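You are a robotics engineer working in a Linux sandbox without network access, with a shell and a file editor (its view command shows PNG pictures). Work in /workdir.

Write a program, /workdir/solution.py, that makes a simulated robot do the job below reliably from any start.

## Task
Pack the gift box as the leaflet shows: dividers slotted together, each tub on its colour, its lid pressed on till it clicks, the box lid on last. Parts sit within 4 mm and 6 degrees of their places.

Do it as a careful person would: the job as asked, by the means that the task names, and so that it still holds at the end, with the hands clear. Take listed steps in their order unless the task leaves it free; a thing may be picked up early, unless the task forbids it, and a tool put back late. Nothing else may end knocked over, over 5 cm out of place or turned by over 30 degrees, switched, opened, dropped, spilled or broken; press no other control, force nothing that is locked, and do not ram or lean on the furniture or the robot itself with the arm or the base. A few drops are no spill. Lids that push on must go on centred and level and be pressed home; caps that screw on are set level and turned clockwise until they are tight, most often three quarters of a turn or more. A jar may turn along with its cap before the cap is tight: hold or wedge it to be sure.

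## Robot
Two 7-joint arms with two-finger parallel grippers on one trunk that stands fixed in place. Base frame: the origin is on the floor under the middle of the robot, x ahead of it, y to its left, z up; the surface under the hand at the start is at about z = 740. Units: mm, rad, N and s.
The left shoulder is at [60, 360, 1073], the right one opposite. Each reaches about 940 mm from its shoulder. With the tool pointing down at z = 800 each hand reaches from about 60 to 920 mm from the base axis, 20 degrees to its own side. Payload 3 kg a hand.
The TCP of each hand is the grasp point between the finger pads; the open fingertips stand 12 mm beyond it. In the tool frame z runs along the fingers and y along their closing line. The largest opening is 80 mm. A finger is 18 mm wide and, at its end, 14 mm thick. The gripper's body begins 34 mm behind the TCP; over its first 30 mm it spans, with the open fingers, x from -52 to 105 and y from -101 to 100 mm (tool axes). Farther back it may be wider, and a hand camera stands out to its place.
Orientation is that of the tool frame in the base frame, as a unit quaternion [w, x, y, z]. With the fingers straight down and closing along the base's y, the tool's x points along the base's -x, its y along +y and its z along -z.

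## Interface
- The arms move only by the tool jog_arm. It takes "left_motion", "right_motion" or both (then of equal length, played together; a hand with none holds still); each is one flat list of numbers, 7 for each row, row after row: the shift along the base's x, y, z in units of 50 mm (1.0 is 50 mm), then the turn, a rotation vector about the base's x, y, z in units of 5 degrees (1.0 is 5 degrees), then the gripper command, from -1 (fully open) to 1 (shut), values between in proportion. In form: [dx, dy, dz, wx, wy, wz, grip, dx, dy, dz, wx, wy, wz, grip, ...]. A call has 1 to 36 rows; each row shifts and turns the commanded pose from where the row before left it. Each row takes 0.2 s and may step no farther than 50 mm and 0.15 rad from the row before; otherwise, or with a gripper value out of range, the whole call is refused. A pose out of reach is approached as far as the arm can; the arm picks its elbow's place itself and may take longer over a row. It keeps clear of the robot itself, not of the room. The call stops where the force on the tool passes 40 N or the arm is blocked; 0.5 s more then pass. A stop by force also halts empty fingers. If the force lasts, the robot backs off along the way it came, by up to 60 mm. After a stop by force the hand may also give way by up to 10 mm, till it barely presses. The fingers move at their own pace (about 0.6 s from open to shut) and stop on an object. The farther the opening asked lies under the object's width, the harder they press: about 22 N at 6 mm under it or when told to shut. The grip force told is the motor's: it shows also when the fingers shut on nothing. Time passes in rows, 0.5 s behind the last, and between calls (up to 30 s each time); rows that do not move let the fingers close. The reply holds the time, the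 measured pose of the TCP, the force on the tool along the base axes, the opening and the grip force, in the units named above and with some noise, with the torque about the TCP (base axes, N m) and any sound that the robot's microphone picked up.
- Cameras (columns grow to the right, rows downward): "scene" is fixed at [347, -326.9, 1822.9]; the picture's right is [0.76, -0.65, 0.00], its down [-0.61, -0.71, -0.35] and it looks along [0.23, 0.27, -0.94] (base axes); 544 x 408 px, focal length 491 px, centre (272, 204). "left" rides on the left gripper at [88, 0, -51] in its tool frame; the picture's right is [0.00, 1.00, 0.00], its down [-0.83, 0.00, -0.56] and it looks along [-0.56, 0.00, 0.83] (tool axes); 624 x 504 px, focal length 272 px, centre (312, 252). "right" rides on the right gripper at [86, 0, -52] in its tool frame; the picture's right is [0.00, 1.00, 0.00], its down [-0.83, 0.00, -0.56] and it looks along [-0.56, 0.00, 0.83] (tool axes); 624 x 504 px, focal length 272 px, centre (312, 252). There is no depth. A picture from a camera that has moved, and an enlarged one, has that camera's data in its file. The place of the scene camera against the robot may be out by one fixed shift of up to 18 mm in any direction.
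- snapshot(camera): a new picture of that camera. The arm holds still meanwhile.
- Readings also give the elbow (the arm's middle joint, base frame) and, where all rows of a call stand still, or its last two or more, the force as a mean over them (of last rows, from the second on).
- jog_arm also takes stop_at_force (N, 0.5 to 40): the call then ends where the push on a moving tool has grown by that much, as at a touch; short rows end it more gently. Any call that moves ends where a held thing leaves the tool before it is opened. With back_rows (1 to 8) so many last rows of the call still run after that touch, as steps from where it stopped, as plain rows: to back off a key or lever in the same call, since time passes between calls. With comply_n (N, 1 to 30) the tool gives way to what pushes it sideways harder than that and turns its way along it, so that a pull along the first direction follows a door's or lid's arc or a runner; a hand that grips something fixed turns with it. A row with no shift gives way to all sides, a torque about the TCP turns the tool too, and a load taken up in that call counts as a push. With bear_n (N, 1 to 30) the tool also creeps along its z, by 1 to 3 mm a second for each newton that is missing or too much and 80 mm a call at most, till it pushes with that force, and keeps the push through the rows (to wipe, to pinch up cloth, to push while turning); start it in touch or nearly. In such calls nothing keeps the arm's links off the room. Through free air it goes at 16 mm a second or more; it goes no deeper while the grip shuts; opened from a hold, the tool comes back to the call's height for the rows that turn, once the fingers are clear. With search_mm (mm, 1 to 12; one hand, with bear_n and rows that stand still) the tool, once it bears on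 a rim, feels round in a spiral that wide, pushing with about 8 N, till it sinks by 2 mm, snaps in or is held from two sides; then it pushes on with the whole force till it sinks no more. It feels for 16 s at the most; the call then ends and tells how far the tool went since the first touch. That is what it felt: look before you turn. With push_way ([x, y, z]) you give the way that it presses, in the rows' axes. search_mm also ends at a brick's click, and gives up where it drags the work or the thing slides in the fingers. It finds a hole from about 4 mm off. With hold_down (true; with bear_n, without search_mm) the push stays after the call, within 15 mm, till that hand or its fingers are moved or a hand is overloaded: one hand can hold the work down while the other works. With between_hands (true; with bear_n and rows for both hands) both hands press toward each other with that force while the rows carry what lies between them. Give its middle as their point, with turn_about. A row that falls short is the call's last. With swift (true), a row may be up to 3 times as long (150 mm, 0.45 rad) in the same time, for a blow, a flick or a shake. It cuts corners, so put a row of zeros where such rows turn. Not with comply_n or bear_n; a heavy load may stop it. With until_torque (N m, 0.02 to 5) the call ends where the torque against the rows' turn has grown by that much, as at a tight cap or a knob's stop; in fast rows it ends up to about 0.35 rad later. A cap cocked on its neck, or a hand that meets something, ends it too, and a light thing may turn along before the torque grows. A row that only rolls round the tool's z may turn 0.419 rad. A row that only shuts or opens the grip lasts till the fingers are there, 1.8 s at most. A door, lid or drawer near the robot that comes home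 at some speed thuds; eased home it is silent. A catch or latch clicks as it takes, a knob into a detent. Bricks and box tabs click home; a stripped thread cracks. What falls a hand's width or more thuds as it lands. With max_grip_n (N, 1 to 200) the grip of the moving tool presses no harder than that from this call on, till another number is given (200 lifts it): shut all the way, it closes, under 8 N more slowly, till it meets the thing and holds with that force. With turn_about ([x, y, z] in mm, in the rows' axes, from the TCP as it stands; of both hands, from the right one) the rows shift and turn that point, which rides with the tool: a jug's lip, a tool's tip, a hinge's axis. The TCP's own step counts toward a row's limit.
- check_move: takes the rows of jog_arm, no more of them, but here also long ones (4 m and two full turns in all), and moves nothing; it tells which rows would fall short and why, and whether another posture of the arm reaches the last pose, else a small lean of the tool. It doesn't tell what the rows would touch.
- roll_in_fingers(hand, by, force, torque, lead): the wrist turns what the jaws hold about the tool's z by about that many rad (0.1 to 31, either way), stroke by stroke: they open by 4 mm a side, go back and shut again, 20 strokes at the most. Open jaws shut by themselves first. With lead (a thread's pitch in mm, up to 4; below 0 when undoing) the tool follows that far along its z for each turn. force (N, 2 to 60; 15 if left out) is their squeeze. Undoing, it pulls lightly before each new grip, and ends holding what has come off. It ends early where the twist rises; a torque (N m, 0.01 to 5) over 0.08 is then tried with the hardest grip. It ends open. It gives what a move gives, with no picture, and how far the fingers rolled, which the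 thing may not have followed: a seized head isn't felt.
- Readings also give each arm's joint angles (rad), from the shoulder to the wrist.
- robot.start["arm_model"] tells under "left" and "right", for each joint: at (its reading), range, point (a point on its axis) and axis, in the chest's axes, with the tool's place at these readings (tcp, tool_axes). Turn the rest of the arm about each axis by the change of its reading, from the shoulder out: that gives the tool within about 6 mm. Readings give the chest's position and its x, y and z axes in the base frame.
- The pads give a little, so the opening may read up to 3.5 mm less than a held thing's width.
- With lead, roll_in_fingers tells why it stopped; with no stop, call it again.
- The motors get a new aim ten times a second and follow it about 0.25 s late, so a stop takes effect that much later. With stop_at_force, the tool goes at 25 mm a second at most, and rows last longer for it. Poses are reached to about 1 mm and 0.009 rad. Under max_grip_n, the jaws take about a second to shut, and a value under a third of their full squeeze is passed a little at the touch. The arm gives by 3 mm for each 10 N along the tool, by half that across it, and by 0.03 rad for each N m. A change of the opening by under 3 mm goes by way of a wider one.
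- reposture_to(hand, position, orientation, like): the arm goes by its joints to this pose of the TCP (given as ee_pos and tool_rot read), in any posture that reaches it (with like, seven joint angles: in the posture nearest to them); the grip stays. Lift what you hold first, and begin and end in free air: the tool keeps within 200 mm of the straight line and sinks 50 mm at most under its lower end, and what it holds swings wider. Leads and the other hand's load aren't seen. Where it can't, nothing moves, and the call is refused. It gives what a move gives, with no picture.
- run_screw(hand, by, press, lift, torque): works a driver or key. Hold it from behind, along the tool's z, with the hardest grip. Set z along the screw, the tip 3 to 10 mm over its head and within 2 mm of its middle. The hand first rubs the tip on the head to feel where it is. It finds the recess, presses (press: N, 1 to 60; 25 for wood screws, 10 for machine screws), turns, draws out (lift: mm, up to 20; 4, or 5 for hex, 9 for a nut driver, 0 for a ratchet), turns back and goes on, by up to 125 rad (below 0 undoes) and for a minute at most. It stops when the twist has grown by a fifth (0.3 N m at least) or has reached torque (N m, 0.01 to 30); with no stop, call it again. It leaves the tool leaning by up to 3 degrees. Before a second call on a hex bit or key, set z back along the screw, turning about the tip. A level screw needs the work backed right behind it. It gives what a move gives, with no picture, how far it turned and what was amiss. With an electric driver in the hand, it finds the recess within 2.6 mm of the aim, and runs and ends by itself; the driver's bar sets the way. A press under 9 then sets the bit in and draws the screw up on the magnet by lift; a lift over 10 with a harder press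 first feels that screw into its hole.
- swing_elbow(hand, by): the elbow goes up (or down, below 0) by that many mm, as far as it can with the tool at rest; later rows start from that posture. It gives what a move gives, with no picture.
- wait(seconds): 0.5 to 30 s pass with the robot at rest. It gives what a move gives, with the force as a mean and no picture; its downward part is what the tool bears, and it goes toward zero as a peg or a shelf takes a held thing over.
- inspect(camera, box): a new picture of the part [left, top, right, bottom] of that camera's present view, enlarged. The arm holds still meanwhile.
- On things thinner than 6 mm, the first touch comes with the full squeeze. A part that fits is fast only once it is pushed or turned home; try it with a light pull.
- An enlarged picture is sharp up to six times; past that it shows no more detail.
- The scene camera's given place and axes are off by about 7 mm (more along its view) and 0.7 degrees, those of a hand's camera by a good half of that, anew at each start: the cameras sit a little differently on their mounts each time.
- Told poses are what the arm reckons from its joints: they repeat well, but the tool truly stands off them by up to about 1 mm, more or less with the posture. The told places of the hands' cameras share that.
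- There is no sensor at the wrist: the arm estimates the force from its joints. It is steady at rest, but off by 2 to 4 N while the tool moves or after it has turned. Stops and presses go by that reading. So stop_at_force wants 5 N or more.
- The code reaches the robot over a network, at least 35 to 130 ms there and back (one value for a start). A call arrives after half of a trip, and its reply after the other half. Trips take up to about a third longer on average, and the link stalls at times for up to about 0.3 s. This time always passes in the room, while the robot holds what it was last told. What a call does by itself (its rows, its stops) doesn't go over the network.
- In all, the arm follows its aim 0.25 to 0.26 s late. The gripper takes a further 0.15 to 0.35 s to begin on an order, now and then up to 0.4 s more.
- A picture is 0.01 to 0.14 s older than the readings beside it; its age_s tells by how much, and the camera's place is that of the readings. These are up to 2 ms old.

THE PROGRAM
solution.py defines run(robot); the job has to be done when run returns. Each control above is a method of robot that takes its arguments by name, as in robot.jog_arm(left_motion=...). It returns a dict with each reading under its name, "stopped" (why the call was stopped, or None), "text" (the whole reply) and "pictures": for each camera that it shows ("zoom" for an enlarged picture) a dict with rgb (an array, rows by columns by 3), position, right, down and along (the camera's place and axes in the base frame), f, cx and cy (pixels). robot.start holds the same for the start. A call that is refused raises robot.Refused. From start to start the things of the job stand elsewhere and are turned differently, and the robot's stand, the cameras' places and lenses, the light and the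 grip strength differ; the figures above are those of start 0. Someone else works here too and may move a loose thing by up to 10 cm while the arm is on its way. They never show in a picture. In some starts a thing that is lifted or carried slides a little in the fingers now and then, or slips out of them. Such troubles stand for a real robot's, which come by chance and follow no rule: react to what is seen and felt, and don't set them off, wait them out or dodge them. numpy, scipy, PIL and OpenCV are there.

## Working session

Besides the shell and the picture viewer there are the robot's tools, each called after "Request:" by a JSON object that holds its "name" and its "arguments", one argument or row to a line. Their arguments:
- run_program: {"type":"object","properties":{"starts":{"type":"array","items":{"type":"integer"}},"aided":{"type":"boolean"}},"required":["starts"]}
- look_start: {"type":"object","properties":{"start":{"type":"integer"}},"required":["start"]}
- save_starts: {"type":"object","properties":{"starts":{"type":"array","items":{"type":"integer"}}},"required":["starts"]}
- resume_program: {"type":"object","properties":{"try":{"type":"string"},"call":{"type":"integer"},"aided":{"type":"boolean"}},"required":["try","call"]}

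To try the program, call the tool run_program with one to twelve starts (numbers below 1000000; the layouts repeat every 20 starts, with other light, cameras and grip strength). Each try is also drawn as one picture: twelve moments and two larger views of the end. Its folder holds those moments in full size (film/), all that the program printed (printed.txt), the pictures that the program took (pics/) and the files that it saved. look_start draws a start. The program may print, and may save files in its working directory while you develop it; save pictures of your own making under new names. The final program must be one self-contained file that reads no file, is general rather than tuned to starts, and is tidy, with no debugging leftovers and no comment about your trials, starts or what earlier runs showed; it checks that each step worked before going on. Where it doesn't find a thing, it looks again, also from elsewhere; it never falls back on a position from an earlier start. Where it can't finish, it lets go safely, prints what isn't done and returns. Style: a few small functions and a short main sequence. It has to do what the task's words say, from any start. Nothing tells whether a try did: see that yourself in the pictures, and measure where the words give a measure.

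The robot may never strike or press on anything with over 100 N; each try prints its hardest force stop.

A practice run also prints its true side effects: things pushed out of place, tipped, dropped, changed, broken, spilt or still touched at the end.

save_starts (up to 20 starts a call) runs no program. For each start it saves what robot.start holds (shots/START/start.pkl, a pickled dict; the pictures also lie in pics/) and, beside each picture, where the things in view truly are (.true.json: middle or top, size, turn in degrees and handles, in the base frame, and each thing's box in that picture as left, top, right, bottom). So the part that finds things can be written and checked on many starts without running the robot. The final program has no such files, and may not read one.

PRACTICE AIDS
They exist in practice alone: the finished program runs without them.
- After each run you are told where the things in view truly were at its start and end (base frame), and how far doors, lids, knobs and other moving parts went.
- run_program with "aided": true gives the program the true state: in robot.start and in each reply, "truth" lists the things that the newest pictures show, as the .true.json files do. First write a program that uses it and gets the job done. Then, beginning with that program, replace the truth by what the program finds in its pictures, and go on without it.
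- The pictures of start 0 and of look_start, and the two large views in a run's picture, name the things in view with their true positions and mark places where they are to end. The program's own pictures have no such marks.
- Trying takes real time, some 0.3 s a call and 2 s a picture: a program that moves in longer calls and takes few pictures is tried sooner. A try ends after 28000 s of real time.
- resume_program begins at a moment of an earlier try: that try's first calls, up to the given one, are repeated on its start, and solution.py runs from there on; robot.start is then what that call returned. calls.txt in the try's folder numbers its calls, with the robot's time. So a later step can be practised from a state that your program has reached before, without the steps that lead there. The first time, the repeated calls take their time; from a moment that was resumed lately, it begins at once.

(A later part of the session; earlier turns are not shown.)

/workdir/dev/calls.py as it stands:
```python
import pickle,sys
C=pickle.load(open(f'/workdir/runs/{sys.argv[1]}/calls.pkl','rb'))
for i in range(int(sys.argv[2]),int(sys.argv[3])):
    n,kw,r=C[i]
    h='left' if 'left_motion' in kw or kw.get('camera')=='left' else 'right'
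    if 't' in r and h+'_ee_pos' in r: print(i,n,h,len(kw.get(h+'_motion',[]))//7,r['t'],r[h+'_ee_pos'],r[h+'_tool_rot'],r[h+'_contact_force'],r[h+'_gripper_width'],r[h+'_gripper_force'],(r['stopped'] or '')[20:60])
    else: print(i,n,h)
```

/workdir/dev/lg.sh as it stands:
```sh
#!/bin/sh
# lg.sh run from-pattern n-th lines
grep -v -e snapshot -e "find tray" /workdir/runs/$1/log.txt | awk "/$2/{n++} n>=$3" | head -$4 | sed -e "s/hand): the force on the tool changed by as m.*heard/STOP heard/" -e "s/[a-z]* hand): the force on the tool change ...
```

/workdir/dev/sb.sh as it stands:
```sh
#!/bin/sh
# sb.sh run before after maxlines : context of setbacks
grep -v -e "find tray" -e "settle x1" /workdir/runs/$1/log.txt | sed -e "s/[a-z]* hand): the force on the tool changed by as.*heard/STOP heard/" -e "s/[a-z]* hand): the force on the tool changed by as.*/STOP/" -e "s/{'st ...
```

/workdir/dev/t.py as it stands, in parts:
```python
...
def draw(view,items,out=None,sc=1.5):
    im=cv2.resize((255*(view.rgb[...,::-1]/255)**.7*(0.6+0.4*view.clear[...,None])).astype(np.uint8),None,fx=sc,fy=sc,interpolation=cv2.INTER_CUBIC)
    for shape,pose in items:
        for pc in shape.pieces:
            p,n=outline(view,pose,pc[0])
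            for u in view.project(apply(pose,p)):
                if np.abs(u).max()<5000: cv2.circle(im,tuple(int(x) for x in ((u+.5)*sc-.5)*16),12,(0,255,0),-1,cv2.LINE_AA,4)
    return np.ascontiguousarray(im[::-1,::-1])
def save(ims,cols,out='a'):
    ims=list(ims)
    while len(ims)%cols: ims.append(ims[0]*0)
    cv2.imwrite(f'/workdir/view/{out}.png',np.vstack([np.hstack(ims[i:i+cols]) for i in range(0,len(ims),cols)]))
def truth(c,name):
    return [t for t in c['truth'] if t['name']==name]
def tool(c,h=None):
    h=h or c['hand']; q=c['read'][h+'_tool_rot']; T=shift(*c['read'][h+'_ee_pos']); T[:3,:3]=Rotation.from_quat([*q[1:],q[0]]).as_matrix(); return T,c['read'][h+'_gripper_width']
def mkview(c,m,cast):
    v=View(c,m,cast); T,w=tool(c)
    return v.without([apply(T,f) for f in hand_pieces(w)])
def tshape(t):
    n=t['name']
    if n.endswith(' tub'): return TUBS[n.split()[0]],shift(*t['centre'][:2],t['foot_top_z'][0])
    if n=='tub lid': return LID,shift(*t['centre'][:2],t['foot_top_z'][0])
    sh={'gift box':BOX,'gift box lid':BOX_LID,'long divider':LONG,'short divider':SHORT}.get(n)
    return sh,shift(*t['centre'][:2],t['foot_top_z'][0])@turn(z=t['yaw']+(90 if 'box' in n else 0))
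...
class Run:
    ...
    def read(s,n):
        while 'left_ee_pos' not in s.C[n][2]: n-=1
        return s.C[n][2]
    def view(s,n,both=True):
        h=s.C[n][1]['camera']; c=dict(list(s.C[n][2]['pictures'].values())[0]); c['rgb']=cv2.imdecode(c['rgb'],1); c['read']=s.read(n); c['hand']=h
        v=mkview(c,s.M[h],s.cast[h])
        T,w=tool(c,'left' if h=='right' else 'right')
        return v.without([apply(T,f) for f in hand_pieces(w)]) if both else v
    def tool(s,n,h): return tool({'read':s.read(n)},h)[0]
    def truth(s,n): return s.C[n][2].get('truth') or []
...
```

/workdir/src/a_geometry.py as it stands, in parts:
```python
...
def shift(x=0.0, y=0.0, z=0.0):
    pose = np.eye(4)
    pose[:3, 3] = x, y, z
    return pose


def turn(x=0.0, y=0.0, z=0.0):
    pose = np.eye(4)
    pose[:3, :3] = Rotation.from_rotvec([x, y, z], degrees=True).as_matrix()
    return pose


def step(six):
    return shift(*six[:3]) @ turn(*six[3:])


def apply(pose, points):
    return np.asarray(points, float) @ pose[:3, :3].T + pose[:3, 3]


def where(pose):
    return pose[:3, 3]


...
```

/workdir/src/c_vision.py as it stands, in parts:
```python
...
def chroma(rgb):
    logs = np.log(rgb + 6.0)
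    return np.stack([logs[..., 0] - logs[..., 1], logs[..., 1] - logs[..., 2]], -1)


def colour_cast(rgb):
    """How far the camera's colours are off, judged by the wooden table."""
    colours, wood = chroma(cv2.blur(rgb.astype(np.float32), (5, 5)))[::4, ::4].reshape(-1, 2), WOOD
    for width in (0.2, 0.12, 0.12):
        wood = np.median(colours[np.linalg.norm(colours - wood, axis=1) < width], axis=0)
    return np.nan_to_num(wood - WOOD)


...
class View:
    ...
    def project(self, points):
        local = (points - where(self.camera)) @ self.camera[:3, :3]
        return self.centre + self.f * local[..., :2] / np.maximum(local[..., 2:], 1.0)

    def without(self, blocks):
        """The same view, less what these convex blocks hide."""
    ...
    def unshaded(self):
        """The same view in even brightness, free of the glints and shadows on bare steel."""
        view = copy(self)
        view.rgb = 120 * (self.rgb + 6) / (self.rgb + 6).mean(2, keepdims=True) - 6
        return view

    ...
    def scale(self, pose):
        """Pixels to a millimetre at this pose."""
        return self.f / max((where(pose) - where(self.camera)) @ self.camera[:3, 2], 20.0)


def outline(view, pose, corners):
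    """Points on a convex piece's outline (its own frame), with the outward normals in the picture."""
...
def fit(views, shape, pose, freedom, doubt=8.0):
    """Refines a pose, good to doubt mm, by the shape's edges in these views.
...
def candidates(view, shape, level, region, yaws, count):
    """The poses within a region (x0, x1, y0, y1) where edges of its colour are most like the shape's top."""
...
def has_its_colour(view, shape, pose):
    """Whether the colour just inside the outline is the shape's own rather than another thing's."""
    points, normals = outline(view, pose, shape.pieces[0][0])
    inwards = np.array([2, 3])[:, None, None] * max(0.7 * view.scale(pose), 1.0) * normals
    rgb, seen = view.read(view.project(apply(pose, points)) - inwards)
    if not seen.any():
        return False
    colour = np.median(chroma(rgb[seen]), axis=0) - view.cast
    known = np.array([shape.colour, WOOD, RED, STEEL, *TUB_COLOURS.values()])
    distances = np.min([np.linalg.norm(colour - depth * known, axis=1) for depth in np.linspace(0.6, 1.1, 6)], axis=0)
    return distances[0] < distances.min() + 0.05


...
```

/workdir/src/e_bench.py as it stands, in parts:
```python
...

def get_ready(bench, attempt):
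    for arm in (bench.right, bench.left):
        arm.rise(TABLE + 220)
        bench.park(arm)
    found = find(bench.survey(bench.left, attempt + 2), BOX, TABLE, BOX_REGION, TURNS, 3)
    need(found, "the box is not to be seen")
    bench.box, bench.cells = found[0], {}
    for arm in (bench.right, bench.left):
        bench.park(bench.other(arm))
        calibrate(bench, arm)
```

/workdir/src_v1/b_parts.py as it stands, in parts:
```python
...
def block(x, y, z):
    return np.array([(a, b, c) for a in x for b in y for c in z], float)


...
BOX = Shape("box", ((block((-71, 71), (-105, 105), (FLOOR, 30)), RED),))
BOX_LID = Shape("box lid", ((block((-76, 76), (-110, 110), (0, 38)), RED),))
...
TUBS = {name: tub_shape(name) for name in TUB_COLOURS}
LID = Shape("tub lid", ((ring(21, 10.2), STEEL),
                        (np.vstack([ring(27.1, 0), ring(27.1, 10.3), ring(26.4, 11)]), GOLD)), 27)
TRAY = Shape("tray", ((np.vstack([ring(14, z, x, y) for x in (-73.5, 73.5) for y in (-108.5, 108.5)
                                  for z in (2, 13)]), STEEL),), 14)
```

```bash
cd /workdir && python dev/calls.py 013_start8 340 348; python dev/calls.py 013_start8 362 368; grep -A3 "#340\|#358" runs/013_start8/log.txt | cut -c1-150; cat > dev/t16.py <<'E'
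LOAD='abc'; exec(open('/workdir/dev/t.py').read())
ims=[]
R=Run('013_start8')
for n in (291,334,361,367): ims.append(draw(R.view(n),[],sc=1))
R=Run('013_start6')
n=int(re.findall(r'#(\d+) snap.*\n.*\n!! SETBACK',R.log)[0]); print(n)
ims.append(draw(R.view(n),[],sc=1))
R=Run('013_start5')
ims.append(draw(R.view(4),[],sc=1))
save(ims,2)
E
python dev/t16.py
```

```text
340 snapshot right
341 jog_arm right 11 620.9 [632.3, -198.9, 816.3] [-0.004, 0.0, 1.0, -0.001] [0.7, 3.8, -4.2] 61.0 0.0 
342 snapshot right
343 jog_arm right 4 622.3 [601.8, -197.7, 779.9] [0.003, 0.0, 1.0, 0.0] [2.1, 4.1, -4.1] 61.0 0.0 
344 jog_arm right 10 624.9 [601.6, -197.7, 758.6] [0.003, 0.0, 1.0, 0.0] [-0.8, -1.0, -1.1] 61.0 0.0 
345 jog_arm right 3 630.8 [602.1, -197.6, 758.9] [0.0, -0.002, 1.0, 0.0] [-1.3, 0.4, 4.2] 55.0 44.8 
346 jog_arm right 3 632.4 [601.7, -197.8, 758.4] [0.0, 0.003, 1.0, 0.0] [0.2, -0.1, 0.6] 61.0 0.1 
347 jog_arm right 5 633.9 [601.6, -198.0, 839.9] [0.0, 0.003, 1.0, 0.0] [-0.1, 0.5, -0.7] 61.0 0.1 
362 jog_arm right 4 663.2 [602.2, -199.6, 780.4] [0.001, 0.002, 1.0, 0.001] [0.0, -0.1, -0.8] 61.0 0.1 
363 jog_arm right 11 665.9 [600.7, -199.4, 756.7] [0.001, -0.002, 1.0, 0.001] [-0.9, 0.4, -0.8] 61.0 0.0 
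364 jog_arm right 3 671.9 [600.6, -199.1, 757.1] [0.002, -0.001, 1.0, -0.001] [0.4, 0.2, 0.8] 54.8 45.2 
365 jog_arm right 4 673.3 [600.3, -199.0, 818.9] [0.001, -0.001, 1.0, 0.002] [-0.3, 0.0, -2.2] 55.2 44.6 
366 jog_arm right 12 676.2 [617.9, 65.1, 851.5] [0.002, -0.392, 0.92, -0.001] [-2.2, -3.7, 2.2] 0.0 31.2 
367 snapshot right
  #340 snapshot {'camera': 'right'}
    find tray [ 563. -292.   -0.]
    find tub lid [ 603. -199.   -0.]
    find box lid [ 794. -333.   19.]Traceback (most recent call last):
  File "/workdir/dev/t16.py", line 6, in <module>
    n=int(re.findall(r'#(\d+) snap.*\n.*\n!! SETBACK',R.log)[0]); print(n)
          ~~~~~~~~~~~~~~~~~~~~~~~~~~~~~~~~~~~~~~~~~~~~~~~~~~^^^
IndexError: list index out of range
```

View /workdir/view/a.png

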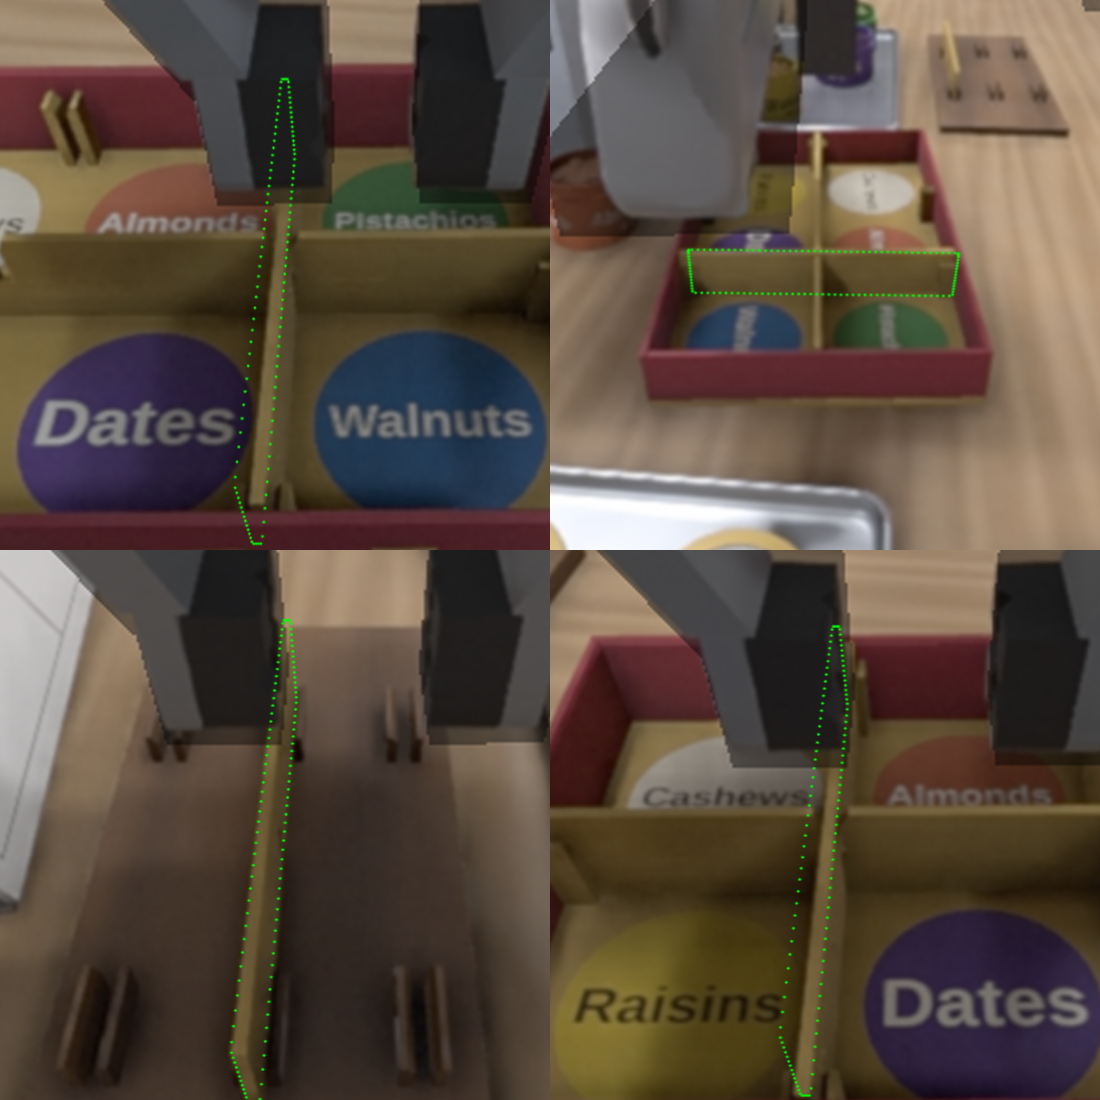

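```bash
cd /workdir && python - <<'E'
import re
s=open('dev/t16.py').read()
s=s.replace("n=int(re.findall(r'#(\\d+) snap.*\\n.*\\n!! SETBACK',R.log)[0]); print(n)","n=int(re.findall(r'#(\\d+) snap',R.log[:R.log.index('!! SETBACK')])[-1]); print(n)")
open('dev/t16.py','w').write(s)
E
python dev/t16.py
```

```text
337
```

View /workdir/view/a.png

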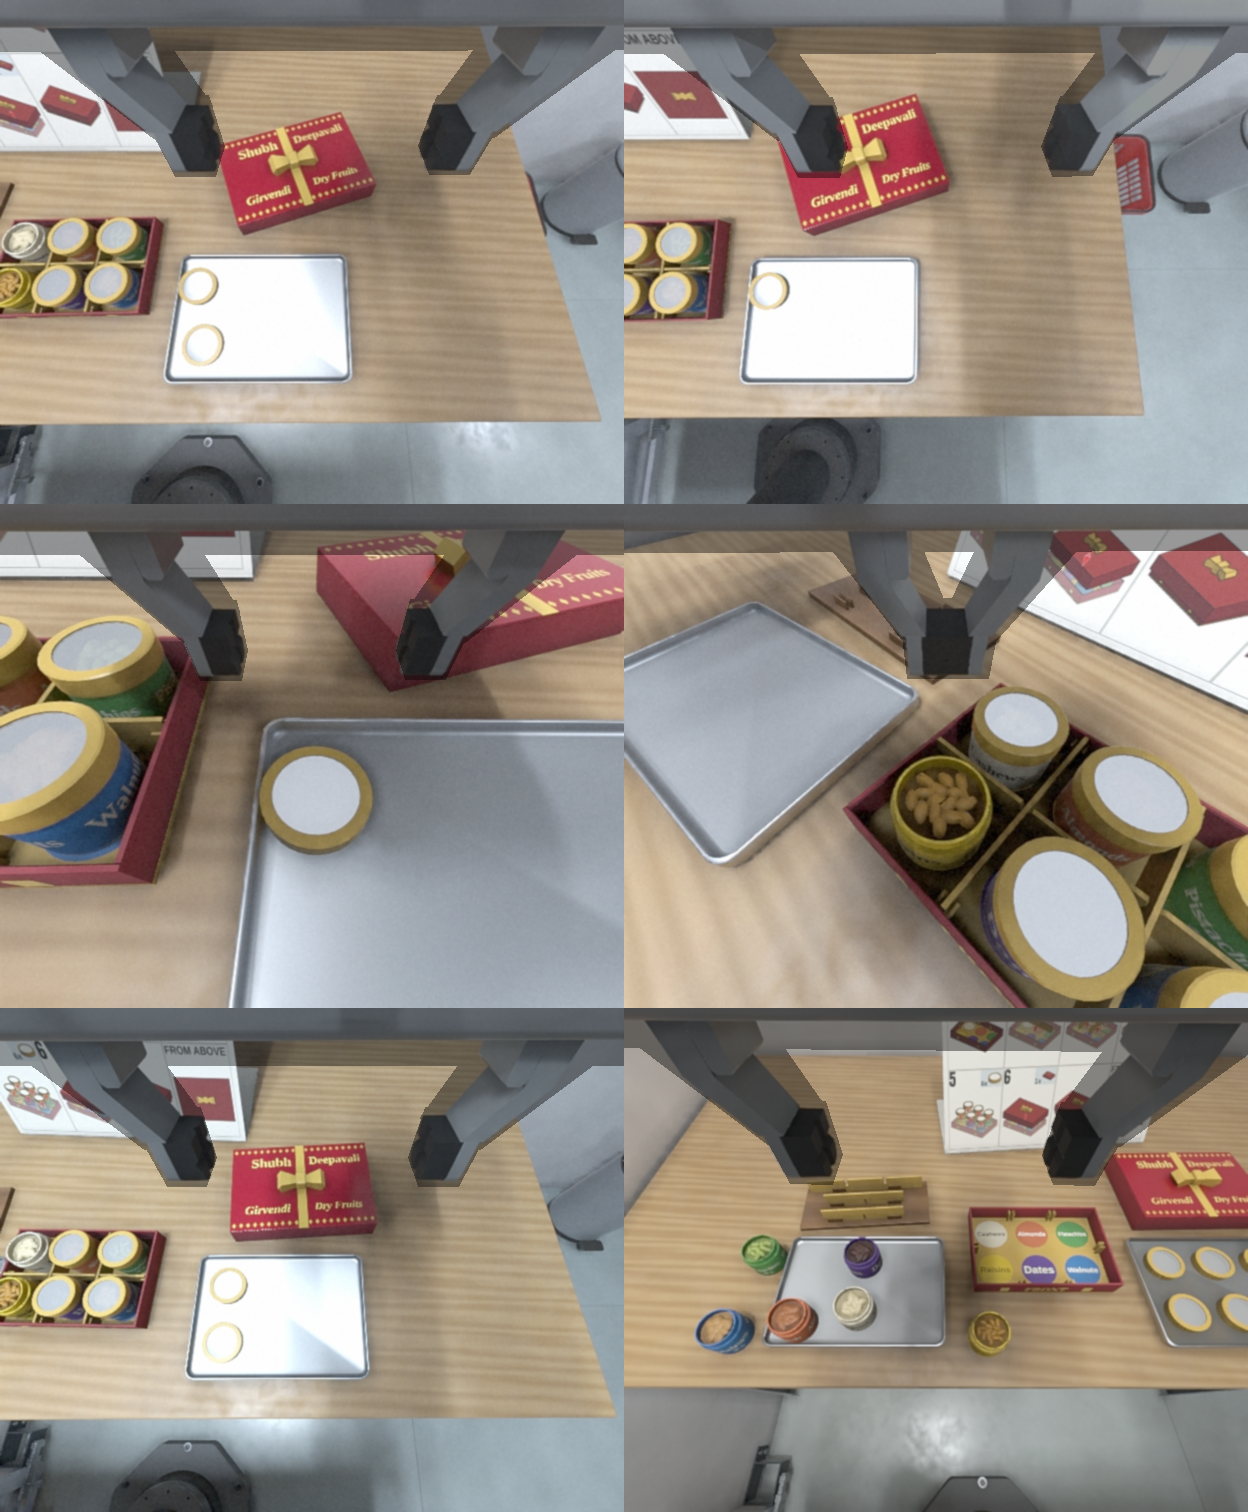

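```bash
cd /workdir && cat > dev/mkset.py <<'E'
# collects survey pictures with the expected things
LOAD='abc'; exec(open('/workdir/dev/t.py').read())
import os
out='/workdir/dev/sv'; os.makedirs(out,exist_ok=True)
for name in sys.argv[1:]:
  for d in sorted(glob.glob(f'/workdir/runs/{name}*')):
    nm=d.split('/')[-1]; R=Run(nm+'/../'+nm) if False else None
    R=Run.__new__(Run); R.C=pickle.load(open(d+'/calls.pkl','rb')); R.log=open(d+'/log.txt').read()
    ms=[np.array(re.findall(r'-?\d+\.?\d*(?:e-?\d+)?',l)[:6],float) for l in R.log.split('\n') if l.startswith('    mount')]
    if len(ms)<2: continue
    R.M={'right':step(ms[-2]),'left':step(ms[-1])}
    R.cast={h:colour_cast(cv2.imdecode(R.C[0][2]['pictures'][h]['rgb'],1)) for h in R.M}
    S=[]; step_=None; box=None; npk={'pack_tub':0,'close_tub':0}; prev=None
    for l in R.log.split('\n'):
        if l.startswith('=='):
            w=l.split()[1]
            if w!='confirm':
                if prev in npk: npk[prev]+=1
                prev=w
            step_=w
        m=re.search(r'(?:fit \w+ box m=\S+ at| box) \[\s*(\S+)\s+(\S+)\s+\S+\s*\] (?:h=)?(\S+)',l)
        if m and 'find' not in l and 'lid' not in l: box=shift(float(m[1]),float(m[2]),740)@turn(z=float(m[3]))
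        m=re.match(r'  #(\d+) snapshot',l)
        if m:
            n=int(m[1]); h=R.C[n][1]['camera']; T=R.tool(n,h)
            if T[2,3]>1040:
                c=dict(list(R.C[n][2]['pictures'].values())[0]); c['read']={k:v for k,v in R.read(n).items() if k.startswith(h)}; c['hand']=h
                S.append(dict(run=nm,n=n,c=c,mount=R.M[h],cast=R.cast[h],step=step_,box=box,done=dict(npk),truth=R.truth(n)))
    pickle.dump(S,open(f'{out}/{nm}.pkl','wb')); print(nm,len(S))
E
python dev/mkset.py 012 013
cat >> dev/t.py <<'E'
def sview(s,cal=True):
    c=dict(s['c']); c['rgb']=cv2.imdecode(c['rgb'],1); return mkview(c,s['mount'] if cal else np.eye(4),s['cast'])
def surveys(pat='*'):
    for f in sorted(glob.glob(f'/workdir/dev/sv/{pat}.pkl')): yield from pickle.load(open(f,'rb'))
def edge_colour(view, shape, pose):
    points, normals = outline(view, pose, shape.pieces[0][0])
    inwards = np.array([2, 3])[:, None, None] * max(0.7 * view.scale(pose), 1.0) * normals
    rgb, seen = view.read(view.project(apply(pose, points)) - inwards)
    return np.median(chroma(rgb[seen]), axis=0) - view.cast
E
cat > dev/t17.py <<'E'
LOAD='abc'; exec(open('/workdir/dev/t.py').read())
TURNS=np.arange(-30,31,3)
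for s in surveys():
    if s['step']=='get_ready':
        v=sview(s,False); t=[t for t in s['truth'] if t['name']=='gift box'][0]
        cs=candidates(v,BOX,740,(400,800,-250,200),TURNS,3); o=[]
        for p in cs[:1]:
            for fr in ([8,8,1,0,0,4],[8,8,8,0,0,4]):
                q,m=fit([v],BOX,p,fr); o.append(f'{m:.2f} d={np.linalg.norm(where(q)[:2]-t["centre"][:2]):.0f} {has_its_colour(v,BOX,q)} {edge_colour(v,BOX,q)}')
        print(s['run'],s['n'],*o,sep=' | ')
for s in surveys():
    if s['run'] in('013_start8','013_start6') and s['n'] in (291,334,337):
        if s['c']['hand']!='right': continue
        v=sview(s); x,y,_=where(s['box'])
        for p in candidates(v,LID,742,(x-300,x+380,y-750,y+100),[0],14):
            q,m=fit([v],LID,p,[8,8,1,0,0,0])
            if m>.35: print(s['run'],s['n'],where(q),f'{m:.2f}',has_its_colour(v,LID,q),edge_colour(v,LID,q))
E
python dev/t17.py
```

```text
012_start0 18
012_start1 20
012_start2 16
012_start3 15
013_start0 17
013_start1 16
013_start4 14
013_start5 8
013_start6 22
013_start7 14
013_start8 30
013_start9 7
012_start0 | 4 | 0.71 d=14 True [0.86 0.  ] | 0.69 d=14 True [0.86 0.  ]
012_start1 | 4 | 0.80 d=3 True [ 0.89 -0.02] | 0.80 d=3 True [ 0.89 -0.02]
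012_start2 | 4 | 0.46 d=2 True [0.79 0.07] | 0.77 d=1 True [0.88 0.03]
012_start3 | 4 | 0.62 d=5 True [0.89 0.03] | 0.79 d=3 True [0.89 0.02]
013_start0 | 4 | 0.71 d=13 True [ 0.87 -0.02] | 0.81 d=15 True [ 0.87 -0.01]
013_start1 | 4 | 0.75 d=3 True [ 0.88 -0.03] | 0.77 d=3 True [ 0.88 -0.02]
013_start4 | 4 | 0.80 d=4 True [0.91 0.01] | 0.79 d=3 True [0.9  0.01]
013_start5 | 4 | 0.43 d=7 True [0.81 0.11] | 0.74 d=1 True [0.86 0.03]
013_start5 | 7 | 0.41 d=8 True [0.76 0.08] | 0.72 d=2 True [0.88 0.03]
013_start5 | 10 | 0.32 d=11 True [0.66 0.13] | 0.47 d=13 True [0.65 0.13]
013_start6 | 4 | 0.61 d=2 True [0.87 0.04] | 0.80 d=2 True [0.86 0.03]
013_start7 | 4 | 0.72 d=7 True [ 0.94 -0.  ] | 0.81 d=8 True [ 0.96 -0.01]
013_start8 | 4 | 0.45 d=1 True [0.73 0.1 ] | 0.74 d=4 True [0.79 0.06]
013_start9 | 4 | 0.78 d=3 True [ 0.91 -0.  ] | 0.80 d=3 True [ 0.91 -0.01]
013_start6 337 [ 603.17 -314.08  741.7 ] 0.94 False [0.09 0.08]
013_start6 337 [ 522.71 -314.3   741.88] 0.90 False [0.09 0.07]
013_start6 337 [ 586.77 -133.43  742.14] 0.47 True [0.02 0.02]
013_start6 337 [ 663.57 -135.82  742.15] 0.39 True [-0.    0.03]
013_start6 337 [665.91 -59.82 742.08] 0.43 True [0.03 0.01]
013_start6 337 [662.17   1.08 742.03] 0.42 False [0.09 0.22]
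013_start8 291 [ 522.93 -213.5   741.66] 0.91 False [0.04 0.06]
013_start8 291 [ 603.24 -196.8   741.94] 0.89 False [0.04 0.06]
013_start8 291 [603.18  11.14 742.11] 0.43 True [ 0.01 -0.  ]
013_start8 291 [606.45 -62.92 742.06] 0.46 True [0.02 0.02]
013_start8 291 [679.8  -62.37 742.13] 0.37 True [-0.01  0.03]
013_start8 291 [683.16  14.3  742.1 ] 0.46 True [0.03 0.02]
013_start8 291 [674.9   75.68 742.02] 0.43 False [0.09 0.23]
013_start8 291 [ 603.29 -196.72  741.87] 0.87 False [0.04 0.06]
013_start8 334 [ 602.62 -197.75  742.01] 0.78 False [0.04 0.06]
013_start8 334 [672.43 -53.68 742.08] 0.42 True [-0.    0.03]
013_start8 334 [ 602.65 -197.69  741.91] 0.80 False [0.04 0.06]
```

```bash
cd /workdir && cat > dev/t18.py <<'E'
LOAD='abc'; exec(open('/workdir/dev/t.py').read())
TURNS=np.arange(-30,31,3)
import collections
pos=collections.defaultdict(list); neg=collections.defaultdict(list)
known={}
for s in surveys(sys.argv[1] if len(sys.argv)>1 else '*'):
    K=known.setdefault(s['run'],[]); K+= [t for t in s['truth']]
    if s['step'] not in('pack_tub','close_tub','close_box'): continue
    h=s['c']['hand']
    if (h=='left')!=(s['step']=='pack_tub'): continue
    v=sview(s).without([apply(s['box'],block((-71,71),(-105,105),(0,50)))]); x,y,_=where(s['box'])
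    region=(x-300,x+380,*((y-250,y+700) if h=='left' else (y-750,y+100)))
    shapes=[(t,742,[0],6) for t in TUBS.values()] if h=='left' else [(LID,742,[0],14),(BOX_LID,740,TURNS,3)]
    for sh,lev,yaws,cnt in shapes+[(TRAY,740,TURNS,3)]:
        vv=v.unshaded() if sh is TRAY else v
        nm={'box lid':'gift box lid'}.get(sh.name,sh.name)
        T=[t for t in s['truth'] if t['name']==nm or sh is TRAY and 'tray' in t['name']]
        if sh is TRAY and not T: T=[t for t in K if 'tray' in t['name']]
        T=[t for t in T if np.abs(where(np.linalg.inv(s['box'])@shift(*t['centre']))[:2]/[71,105]).max()>1]
        fits=[fit([vv],sh,p,[8,8,1,0,0,4*(len(yaws)>1)]) for p in candidates(vv,sh,lev,region,yaws,cnt)]
        for t in T:
            if sh is TRAY and (t['centre'][1]>0)!=(h=='left'): continue
            ms=[m*(1 if has_its_colour(vv,sh,p) else -1) for p,m in fits if np.linalg.norm(where(p)[:2]-t['centre'][:2])<6]
            pos[sh.name].append((round(max(ms,key=abs) if ms else 0,2),s['run'][-6:],s['n'],*t['centre'][:2]))
        for p,m in fits:
            if all(np.linalg.norm(where(p)[:2]-t['centre'][:2])>25 for t in T) and has_its_colour(vv,sh,p): neg[sh.name].append((round(m,2),s['run'][-6:],s['n'],*where(p)[:2].round().tolist()))
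pickle.dump((dict(pos),dict(neg)),open('/workdir/dev/pn.pkl','wb'))
for k in pos:
    print(k,len(pos[k]),'pct',np.percentile([abs(p[0]) for p in pos[k]],[2,10,50]),'nocolour',sum(p[0]<0 for p in pos[k]),'worst',*sorted(pos[k],key=lambda p:abs(p[0]))[:3]); print('     neg',*sorted(neg[k])[::-1][:3])
E
sed -i 's/return distances\[0\] < distances.min() + 0.05/return distances[0] < max(distances.min() + 0.05, 0.15)/' src/c_vision.py; time python dev/t18.py '013*'
```

```text
pistachio tub 6 pct [0.58 0.6  0.74] nocolour 0 worst (0.57, 'start8', 116, 611.0, 411.0) (0.64, 'start4', 189, 466.0, 363.0) (0.73, 'start6', 168, 603.0, 226.0)
     neg
walnut tub 12 pct [0.76 0.78 0.82] nocolour 0 worst (0.75, 'start4', 205, 424.0, 107.0) (0.78, 'start4', 189, 424.0, 107.0) (0.79, 'start8', 116, 507.0, 413.0)
     neg
almond tub 18 pct [0.52 0.54 0.69] nocolour 0 worst (0.51, 'start6', 168, 479.0, -17.0) (0.53, 'start6', 200, 479.0, -17.0) (0.54, 'start6', 184, 479.0, -17.0)
     neg (0.31, 'start1', 285, 912.0, 101.0) (0.31, 'start1', 269, 423.0, 35.0) (0.3, 'start1', 317, 912.0, 101.0)
date tub 24 pct [0.68 0.71 0.8 ] nocolour 0 worst (0.67, 'start8', 132, 607.0, 268.0) (0.7, 'start8', 164, 607.0, 268.0) (0.71, 'start4', 189, 509.0, 120.0)
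     neg
cashew tub 30 pct [0.59 0.61 0.81] nocolour 0 worst (0.58, 'start4', 205, 398.0, -106.0) (0.59, 'start4', 189, 398.0, -106.0) (0.6, 'start4', 221, 398.0, -106.0)
     neg (0.47, 'start4', 271, 496.0, -216.0) (0.45, 'start4', 253, 496.0, -216.0) (0.45, 'start4', 189, 496.0, -216.0)
raisin tub 36 pct [0.5  0.56 0.78] nocolour 0 worst (0.49, 'start8', 180, 490.0, 16.0) (0.51, 'start8', 148, 490.0, 16.0) (0.51, 'start8', 164, 490.0, 16.0)
     neg
tub lid 132 pct [0.75 0.86 0.92] nocolour 0 worst (0.54, 'start8', 373, 584.0, -152.0) (0.71, 'start8', 297, 603.0, -197.0) (0.74, 'start8', 273, 603.0, -197.0)
     neg (0.99, 'start1', 334, 472.0, -366.0) (0.99, 'start1', 334, 472.0, -366.0) (0.98, 'start0', 249, 484.0, -372.0)
box lid 56 pct [0.66 0.69 0.78] nocolour 0 worst (0.66, 'start4', 325, 650.0, -346.0) (0.66, 'start4', 379, 650.0, -346.0) (0.67, 'start4', 397, 650.0, -346.0)
     neg (0.44, 'start8', 291, 754.0, -344.0) (0.43, 'start8', 249, 754.0, -344.0) (0.42, 'start8', 328, 754.0, -345.0)
real	4m25.721s
user	4m16.298s
sys	0m5.946s
```

```bash
cd /workdir && cat > dev/stat.py <<'E'
import re,sys,glob,collections,numpy as np
np.set_printoptions(precision=1,suppress=True,linewidth=200)
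D=collections.defaultdict(list)
for name in sys.argv[1:]:
  for f in sorted(glob.glob(f'/workdir/runs/{name}*/log.txt')):
    run=f.split('/')[-2]; st=''; n=0
    for l in open(f):
        if l.startswith('=='): st=l.split()[1]
        m=re.match(r'  #(\d+)',l)
        if m: n=int(m[1])
        m=re.match(r'    fit (\w+) (.*?) m=(\S+) at .*tilt=(\S+) moved \[(.*?)\](?: err \[(.*?)\])?',l)
        if m:
            k=m[2] if 'tub' not in m[2] or 'lid' in m[2] else 'tub'
            mv=np.array(m[5].split(),float); e=np.array(m[6].split(),float) if m[6] else np.full(3,np.nan)
            if np.linalg.norm(e)>25: e=e*np.nan
            D[m[1],k].append((float(m[3]),float(m[4]),np.linalg.norm(mv[:2]),mv[2],np.linalg.norm(e[:2]),e[2]))
            if m[1]=='as_held' and (np.linalg.norm(mv)>3.2 or float(m[4])>3) and st!='confirm': print('SLIDE',run,n,m[2],mv,'tilt',m[4],'m',m[3])
            if m[1]=='sight' and np.linalg.norm(mv)>5 and st!='confirm': print('MOVED',run,n,m[2],mv,'m',m[3])
import warnings; warnings.simplefilter('ignore')
for k,v in sorted(D.items()):
    v=np.array(v); P=lambda i,q:np.nanpercentile(v[:,i],q)
    print(f'{k[0]:8}{k[1]:14} n={len(v):3} m {v[:,0].min():.2f}/{np.median(v[:,0]):.2f} tilt',P(1,[50,100]),'mvxy',P(2,[50,90,100]),'mvz',P(3,[0,50,100]),'exy',P(4,[50,90,100]),'ez',P(5,[0,50,100]))
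E
python dev/stat.py 013; for r in runs/013*; do echo $r surveys $(grep -c "find box lid" $r/log.txt) $(grep -B3 "find box lid" $r/log.txt | grep -c "find tray") repicks $(awk '/^==/{s=$2} /^    pick/&&s=="confirm"{printf "%s_%s ",$2,$3}' $r/log.txt) nudges $(grep -c NUDGE $r/log.txt); done
```

```text
MOVED 013_start8 375 tub lid [-0.4  5.5  0. ] m 0.39
as_held box lid        n=  5 m 0.55/0.71 tilt [0.5 1.7] mvxy [0.5 0.7 0.7] mvz [-2.1 -0.8 -0.4] exy [1.1 1.4 1.4] ez [-1.7 -1.4 -1. ]
as_held long divider   n= 10 m 0.59/0.65 tilt [0.7 1.4] mvxy [1.7 7.1 9.6] mvz [-2.1 -0.6  3.9] exy [0.5 0.6 0.9] ez [-1.8 -0.9 -0.4]
as_held short divider  n= 31 m 0.60/0.70 tilt [1.2 3.4] mvxy [ 1.6  9.4 14.4] mvz [-2.3  0.1  5.1] exy [0.6 0.8 1.1] ez [-1.9 -0.9  2. ]
as_held tub            n= 36 m 0.56/0.67 tilt [0.3 1.1] mvxy [0.5 0.8 1. ] mvz [-1.  -0.2  1.7] exy [0.7 1.  2.2] ez [-1.  -0.2  0.6]
as_held tub lid        n= 36 m 0.69/0.78 tilt [1.1 1.6] mvxy [0.7 1.2 1.6] mvz [-0.2  0.8  2. ] exy [0.9 1.5 1.8] ez [-0.2  0.6  1.3]
calibratebox            n= 48 m 0.67/0.81 tilt [0.3 0.9] mvxy [0.4 0.9 1.6] mvz [0.  1.1 3.6] exy [ 3.7  6.7 13.4] ez [-11.1   2.7   7.2]
confirm box lid        n=  5 m 0.75/0.82 tilt [0.3 0.6] mvxy [0.6 1.3 1.3] mvz [-1.6 -1.2 -0.2] exy [0.7 1.3 1.3] ez [-2.  -1.7 -1.3]
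confirm long divider   n= 10 m 0.49/0.54 tilt [0.8 1.3] mvxy [1.9 3.5 6.8] mvz [-4.5 -0.6  1.3] exy [2.1 3.  6.8] ez [-4.6 -0.7  1.2]
confirm short divider  n= 34 m 0.45/0.52 tilt [1.1 5.1] mvxy [3.8 6.1 7.2] mvz [-5.5 -2.8  0.6] exy [3.2 5.5 7.1] ez [-5.6 -3.2  0.5]
confirm tub            n= 36 m 0.68/0.81 tilt [0.3 1.3] mvxy [0.8 1.4 2.2] mvz [-0.2  0.2  1.1] exy [0.5 1.  1.4] ez [-0.9 -0.2  0.8]
confirm tub lid        n= 36 m 0.80/0.89 tilt [0.9 1.1] mvxy [0.7 1.9 5.1] mvz [0.  0.6 1.8] exy [0.5 1.2 1.6] ez [0.  0.6 0.8]
fitted  box            n=259 m 0.55/0.73 tilt [0. 0.] mvxy [0.4 1.4 4.6] mvz [-0.5  0.   0.4] exy [0.7 1.4 2.8] ez [-1.1 -0.2  0.3]
place   tub            n= 35 m 0.71/0.84 tilt [0. 0.] mvxy [0.7 1.3 1.8] mvz [0.  0.1 0.4] exy [1.  1.7 2.1] ez [-0.8 -0.1  0.3]
sight   box lid        n=  5 m 0.56/0.62 tilt [0. 0.] mvxy [1.1 2.4 3. ] mvz [-0.2 -0.1  0. ] exy [1.4 1.9 2.1] ez [-0.1  0.1  0.2]
sight   long divider   n= 19 m 0.47/0.76 tilt [0. 0.] mvxy [1.5 3.4 5.7] mvz [0. 0. 0.] exy [0.8 7.5 9. ] ez [-4.6 -0.3  0.4]
sight   short divider  n= 74 m 0.36/0.55 tilt [0. 0.] mvxy [4.2 9.  9.9] mvz [0. 0. 0.] exy [ 8.2 12.5 14.2] ez [-5.6 -3.4  0.4]
sight   tub            n= 37 m 0.61/0.77 tilt [0. 0.] mvxy [0.9 2.2 3.2] mvz [-0.2 -0.1  0.2] exy [0.6 1.  1. ] ez [-0.4 -0.2  0.1]
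sight   tub lid        n= 43 m 0.39/0.89 tilt [0. 0.] mvxy [0.9 1.8 5.5] mvz [-0.2  0.   0.3] exy [0.9 1.9 4.8] ez [-17.5  -0.5   0.4]
runs/013_start0 surveys 10 10 repicks tub_lid nudges 3
runs/013_start1 surveys 7 7 repicks short_divider short_divider short_divider short_divider short_divider short_divider short_divider nudges 0
runs/013_start4 surveys 7 7 repicks long_divider long_divider short_divider short_divider nudges 0
runs/013_start5 surveys 0 0 repicks nudges 0
runs/013_start6 surveys 11 11 repicks long_divider short_divider short_divider short_divider nudges 0
runs/013_start7 surveys 7 7 repicks nudges 0
runs/013_start8 surveys 14 14 repicks short_divider short_divider nudges 1
runs/013_start9 surveys 0 0 repicks short_divider short_divider short_divider short_divider short_divider short_divider short_divider nudges 0
```

```bash
cd /workdir && dev/sb.sh 013_start0 1 12 30 | cut -c1-140; dev/lg.sh 013_start7 "== close_tub" 1 40 | grep "#"
```

```text
 find box lid [728. -320. -10.]
!! NUDGE [553.3 -203.4 744. ]
 #269 S'right'}
 fit sight tub lid m=0.72 at [553.1 -203.6 744. ] h=125.0 tilt=0.0 moved [-0. 0.3 -0. ] err [0.1 -0.6 -0.5] 0.0s
 #271 t=520.6 right [553.3, -203.5, 767.0] F [0.8, -2.6, 3.5] w 0.0 f5} STOP
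 #272 t=523.1 right [539.7, -210.9, 767.0] F [0.9, -1.7, 7.6] w 0.0 {'bear_n': 6} 
 #276 S'right'}
 find tub lid [456. -209. 0.] [545. -208. 0.]
 find box lid [728. -320. -10.]
 pick tub lid [544.8 -208.6 744. ] yaw 125 lean 0.0
 #278 S'right'}
 fit sight tub lid m=0.78 at [544.4 -208.3 744. ] h=125.0 tilt=0.0 moved [0.5 0.2 -0. ] err [-0.6 -0.3 -0.5] 0.0s
 #280 t=546.9 right [544.4, -208.2, 758.6] F [-0.3, 1.8, -1.2] w 60.9 f8} 
 #284 S'right'}
--
 find box lid [728. -320. -10.]
!! NUDGE [456.3 -209.2 744. ]
 #296 S'right'}
 fit sight tub lid m=0.70 at [456.3 -209.4 744. ] h=110.0 tilt=0.0 moved [-0.1 0.1 0. ] err [0.3 -0.4 -0.5] 0.0s
 #298 t=585.0 right [456.5, -209.6, 767.3] F [0.0, -1.1, 0.9] w 0.0 f5} STOP
 #299 t=587.5 right [470.2, -216.8, 767.2] F [-3.5, -0.9, 8.2] w 0.0 {'bear_n': 6} 
 #303 S'right'}
 find tub lid [466. -213. 0.]
 find box lid [728. -320. -10.]
!! NUDGE [466.4 -213.6 744. ]
 #305 S'right'}
 fit sight tub lid m=0.88 at [466.5 -213.4 744.1] h=25.0 tilt=0.0 moved [0.2 0.2 0.1] err [0.5 -0.4 -0.4] 0.0s
 #307 t=606.6 right [466.5, -213.8, 767.1] F [-1.4, 0.4, 1.5] w 0.0 f5} STOP
 #308 t=609.1 right [482.6, -213.3, 767.2] F [-2.0, -1.7, 6.7] w 0.0 {'bear_n': 6} 
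 #312 S'right'}
 #188 t=351.9 right [654.9, -287.7, 758.2] F [-0.4, -1.4, 0.0] w 61.1 f8} 
 #194 t=361.6 right [709.6, -98.3, 793.6] F [-0.9, -0.5, 0.6] w 53.3 f7} STOP
 #195 t=363.2 right [708.6, -99.2, 792.0] F [2.5, 0.4, 12.6] w 53.3 f30} heard: snap
 #206 t=381.9 right [573.9, -287.9, 758.1] F [0.5, 0.7, -0.1] w 61.1 f8} 
 #212 t=391.7 right [640.4, -100.9, 793.4] F [-0.5, -0.8, 1.1] w 53.3 f7} STOP
 #213 t=393.3 right [639.9, -100.4, 792.0] F [-0.9, 0.5, 15.0] w 53.3 f30} heard: snap
 #224 t=412.5 right [710.2, -561.7, 754.3] F [0.7, 0.2, 0.0] w 61.1 f8} 
```

```bash
cd /workdir && python dev/calls.py 013_start0 245 266 | cut -c1-120; awk '/^==/{s=$2} {print}' runs/013_start0/log.txt | grep -B12 -A1 "^    pick tub lid \[[56][0-9.]* *-\?[0-9.]* *77" | grep -v snap | cut -c1-160 | sed 's/  */ /g'; grep -h "'stop_at_force': 30" runs/013*/log.txt | sed 's/.*F/F/' | sed "s/{'stop_at_force': 30}//" | awk '{printf "%s | ", $0} NR%3==0{print ""}'
```

```text
245 jog_arm right 4 468.4 [611.9, -20.6, 839.5] [0.012, -0.383, 0.923, 0.003] [0.4, 0.5, 1.4] 62.2 0.1 
246 jog_arm right 4 469.9 [633.3, 0.8, 850.7] [-0.001, -0.384, 0.923, 0.002] [0.7, -0.7, 0.5] 62.2 0.0 
247 snapshot right
248 jog_arm right 16 474.1 [538.4, -360.2, 1060.1] [-0.131, -0.002, 0.991, -0.005] [2.9, -2.7, 2.0] 79.9 0.0 
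249 snapshot right
250 jog_arm right 13 480.4 [502.8, -349.2, 815.5] [-0.001, -0.422, 0.907, 0.003] [0.2, 1.2, 0.2] 60.9 0.1 
251 snapshot right
252 jog_arm right 4 482.1 [482.6, -370.6, 780.0] [0.0, -0.422, 0.907, -0.001] [1.1, -1.0, 0.8] 60.9 0.1 
253 jog_arm right 10 484.8 [483.9, -371.7, 757.7] [0.0, -0.422, 0.907, -0.001] [1.9, -0.7, -0.5] 60.9 0.1 
254 jog_arm right 3 486.4 [483.9, -371.7, 757.8] [0.0, -0.422, 0.907, -0.001] [1.3, -0.4, 0.0] 52.4 22.0 
255 jog_arm right 4 487.9 [483.6, -371.5, 819.6] [0.0, -0.422, 0.907, -0.001] [0.8, -0.2, 1.1] 52.4 21.9 
256 jog_arm right 15 491.5 [565.3, 0.8, 850.4] [0.0, -0.385, 0.923, 0.001] [1.0, -0.4, 3.4] 52.4 21.4 
257 snapshot right
258 jog_arm right 4 493.3 [544.8, -19.6, 808.3] [0.007, -0.385, 0.923, 0.005] [-0.6, 1.9, 0.2] 52.4 22.1 
259 jog_arm right 10 495.8 [544.7, -19.4, 792.7] [0.007, -0.385, 0.923, 0.005] [1.2, 0.1, 2.8] 52.4 21.9 ght hand): the 
260 jog_arm right 5 497.5 [543.7, -19.9, 791.1] [0.012, -0.382, 0.924, 0.003] [2.1, 1.1, 13.1] 52.4 22.0 
261 jog_arm right 3 498.7 [543.7, -20.2, 791.3] [0.008, -0.381, 0.925, 0.004] [-0.9, 0.1, -1.3] 52.4 22.4 
262 jog_arm right 3 500.2 [543.8, -20.2, 791.3] [0.008, -0.381, 0.925, 0.004] [-0.6, 0.4, -1.8] 62.2 0.0 
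263 jog_arm right 4 501.7 [543.7, -20.0, 840.2] [0.008, -0.381, 0.925, 0.004] [-0.5, 0.0, -2.0] 62.2 0.1 
264 jog_arm right 4 503.1 [565.6, 0.8, 850.4] [-0.001, -0.385, 0.923, 0.0] [0.8, -0.7, -2.3] 62.2 0.0 
265 snapshot right
 #203 t=396.7 right [557.4, -288.8, 758.5] F [0.2, -1.9, 0.4] w 60.9 {'stop_at_force': 8} 
 fit as_held tub lid m=0.81 at [564.6 -66.7 836.9] h=45.1 tilt=1.0 moved [-1. 0.4 0.2] err [-0.3 0.3 0.4] ttilt 0 0.0s
 fit fitted box m=0.87 at [578. -19.8 739.9] h=0.1 tilt=0.0 moved [-0.2 -0.3 -0. ] err [-0. 0.2 -0.1] dyaw 0.1 ttilt 0 0.0s
 fit place walnut tub m=0.88 at [544.2 -88.2 743.9] h=-44.9 tilt=0.0 moved [ 0.3 -0.2 0. ] err [ 0.2 -0.2 -0.2] ttilt 0 0.0s
 settle x1 [ 0.53 -0.12 -0.16 -0.02 -0.15 -0.07] goal [545. -87.9 810.1]
 #209 t=407.1 right [545.7, -87.1, 793.5] F [-0.4, 0.0, 2.0] w 53.0 {'stop_at_force': 7} ght hand): the force on the tool changed by as muc
== confirm call 213
 fit fitted box m=0.88 at [578.1 -20. 739.7] h=0.1 tilt=0.0 moved [ 0.1 -0.2 -0.1] err [ 0.1 0. -0.3] dyaw 0.1 ttilt 0 0.0s
 fit confirm tub lid m=0.90 at [547.5 -91.9 778.8] h=45.1 tilt=0.9 moved [-0.4 -5.1 0.6] err [-0.5 -0.8 0.3] ttilt 0 0.0s
 pick tub lid [547.5 -91.9 778.8] yaw 45 lean 0.0
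F [0.2, -1.7, 15.5] w 53.0   heard: snap | F [0.9, 1.8, 13.7] w 53.0   heard: snap | F [1.9, 1.0, 10.4] w 52.4   | 
F [2.1, 1.1, 13.1] w 52.4   heard: snap | F [4.1, 1.4, 12.5] w 53.0   heard: snap | F [-0.4, -1.5, 13.3] w 52.7   heard: snap | 
F [1.4, 0.5, 15.2] w 53.1   heard: snap | F [2.4, 0.9, 15.1] w 52.6   heard: snap | F [2.3, 1.2, 14.0] w 52.3   heard: snap | 
F [0.4, 0.9, 16.3] w 52.3   heard: snap | F [2.3, 0.6, 11.9] w 52.6   heard: snap | F [-0.2, 1.5, 12.4] w 52.3   heard: snap | 
F [2.4, -1.2, 15.9] w 52.5   heard: snap | F [-0.9, 0.0, 16.4] w 53.3   heard: snap | F [3.6, 2.5, 12.5] w 53.3   heard: snap | 
F [1.0, -0.5, 15.2] w 52.5   heard: snap | F [0.4, 1.3, 12.1] w 52.2   heard: snap | F [2.5, 2.6, 14.1] w 52.2   heard: snap | 
F [0.7, 0.2, 14.9] w 52.9   heard: snap | F [-0.7, -0.4, 13.2] w 53.1   heard: snap | F [2.0, 1.1, 13.5] w 53.1   heard: snap | 
F [1.8, -0.2, 16.0] w 52.2   | F [1.4, 0.7, 13.9] w 52.2   | F [0.1, -0.1, 13.7] w 52.2   heard: snap | 
F [2.5, 0.4, 12.6] w 53.3   heard: snap | F [-0.9, 0.5, 15.0] w 53.3   heard: snap | F [1.7, 2.2, 12.3] w 53.0   heard: snap | 
F [2.5, 2.0, 12.8] w 52.5   | F [2.0, 2.3, 12.7] w 52.3   heard: snap | F [2.9, 0.9, 12.0] w 52.5   heard: snap | 
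F [1.9, -1.0, 14.0] w 52.4   heard: snap | F [0.7, 2.1, 15.4] w 52.0   heard: snap | F [1.8, 1.2, 13.0] w 52.9   heard: snap | 
F [3.5, -1.0, 14.8] w 52.9   heard: snap | F [4.9, 1.7, 11.8] w 52.0   heard: snap | 
```

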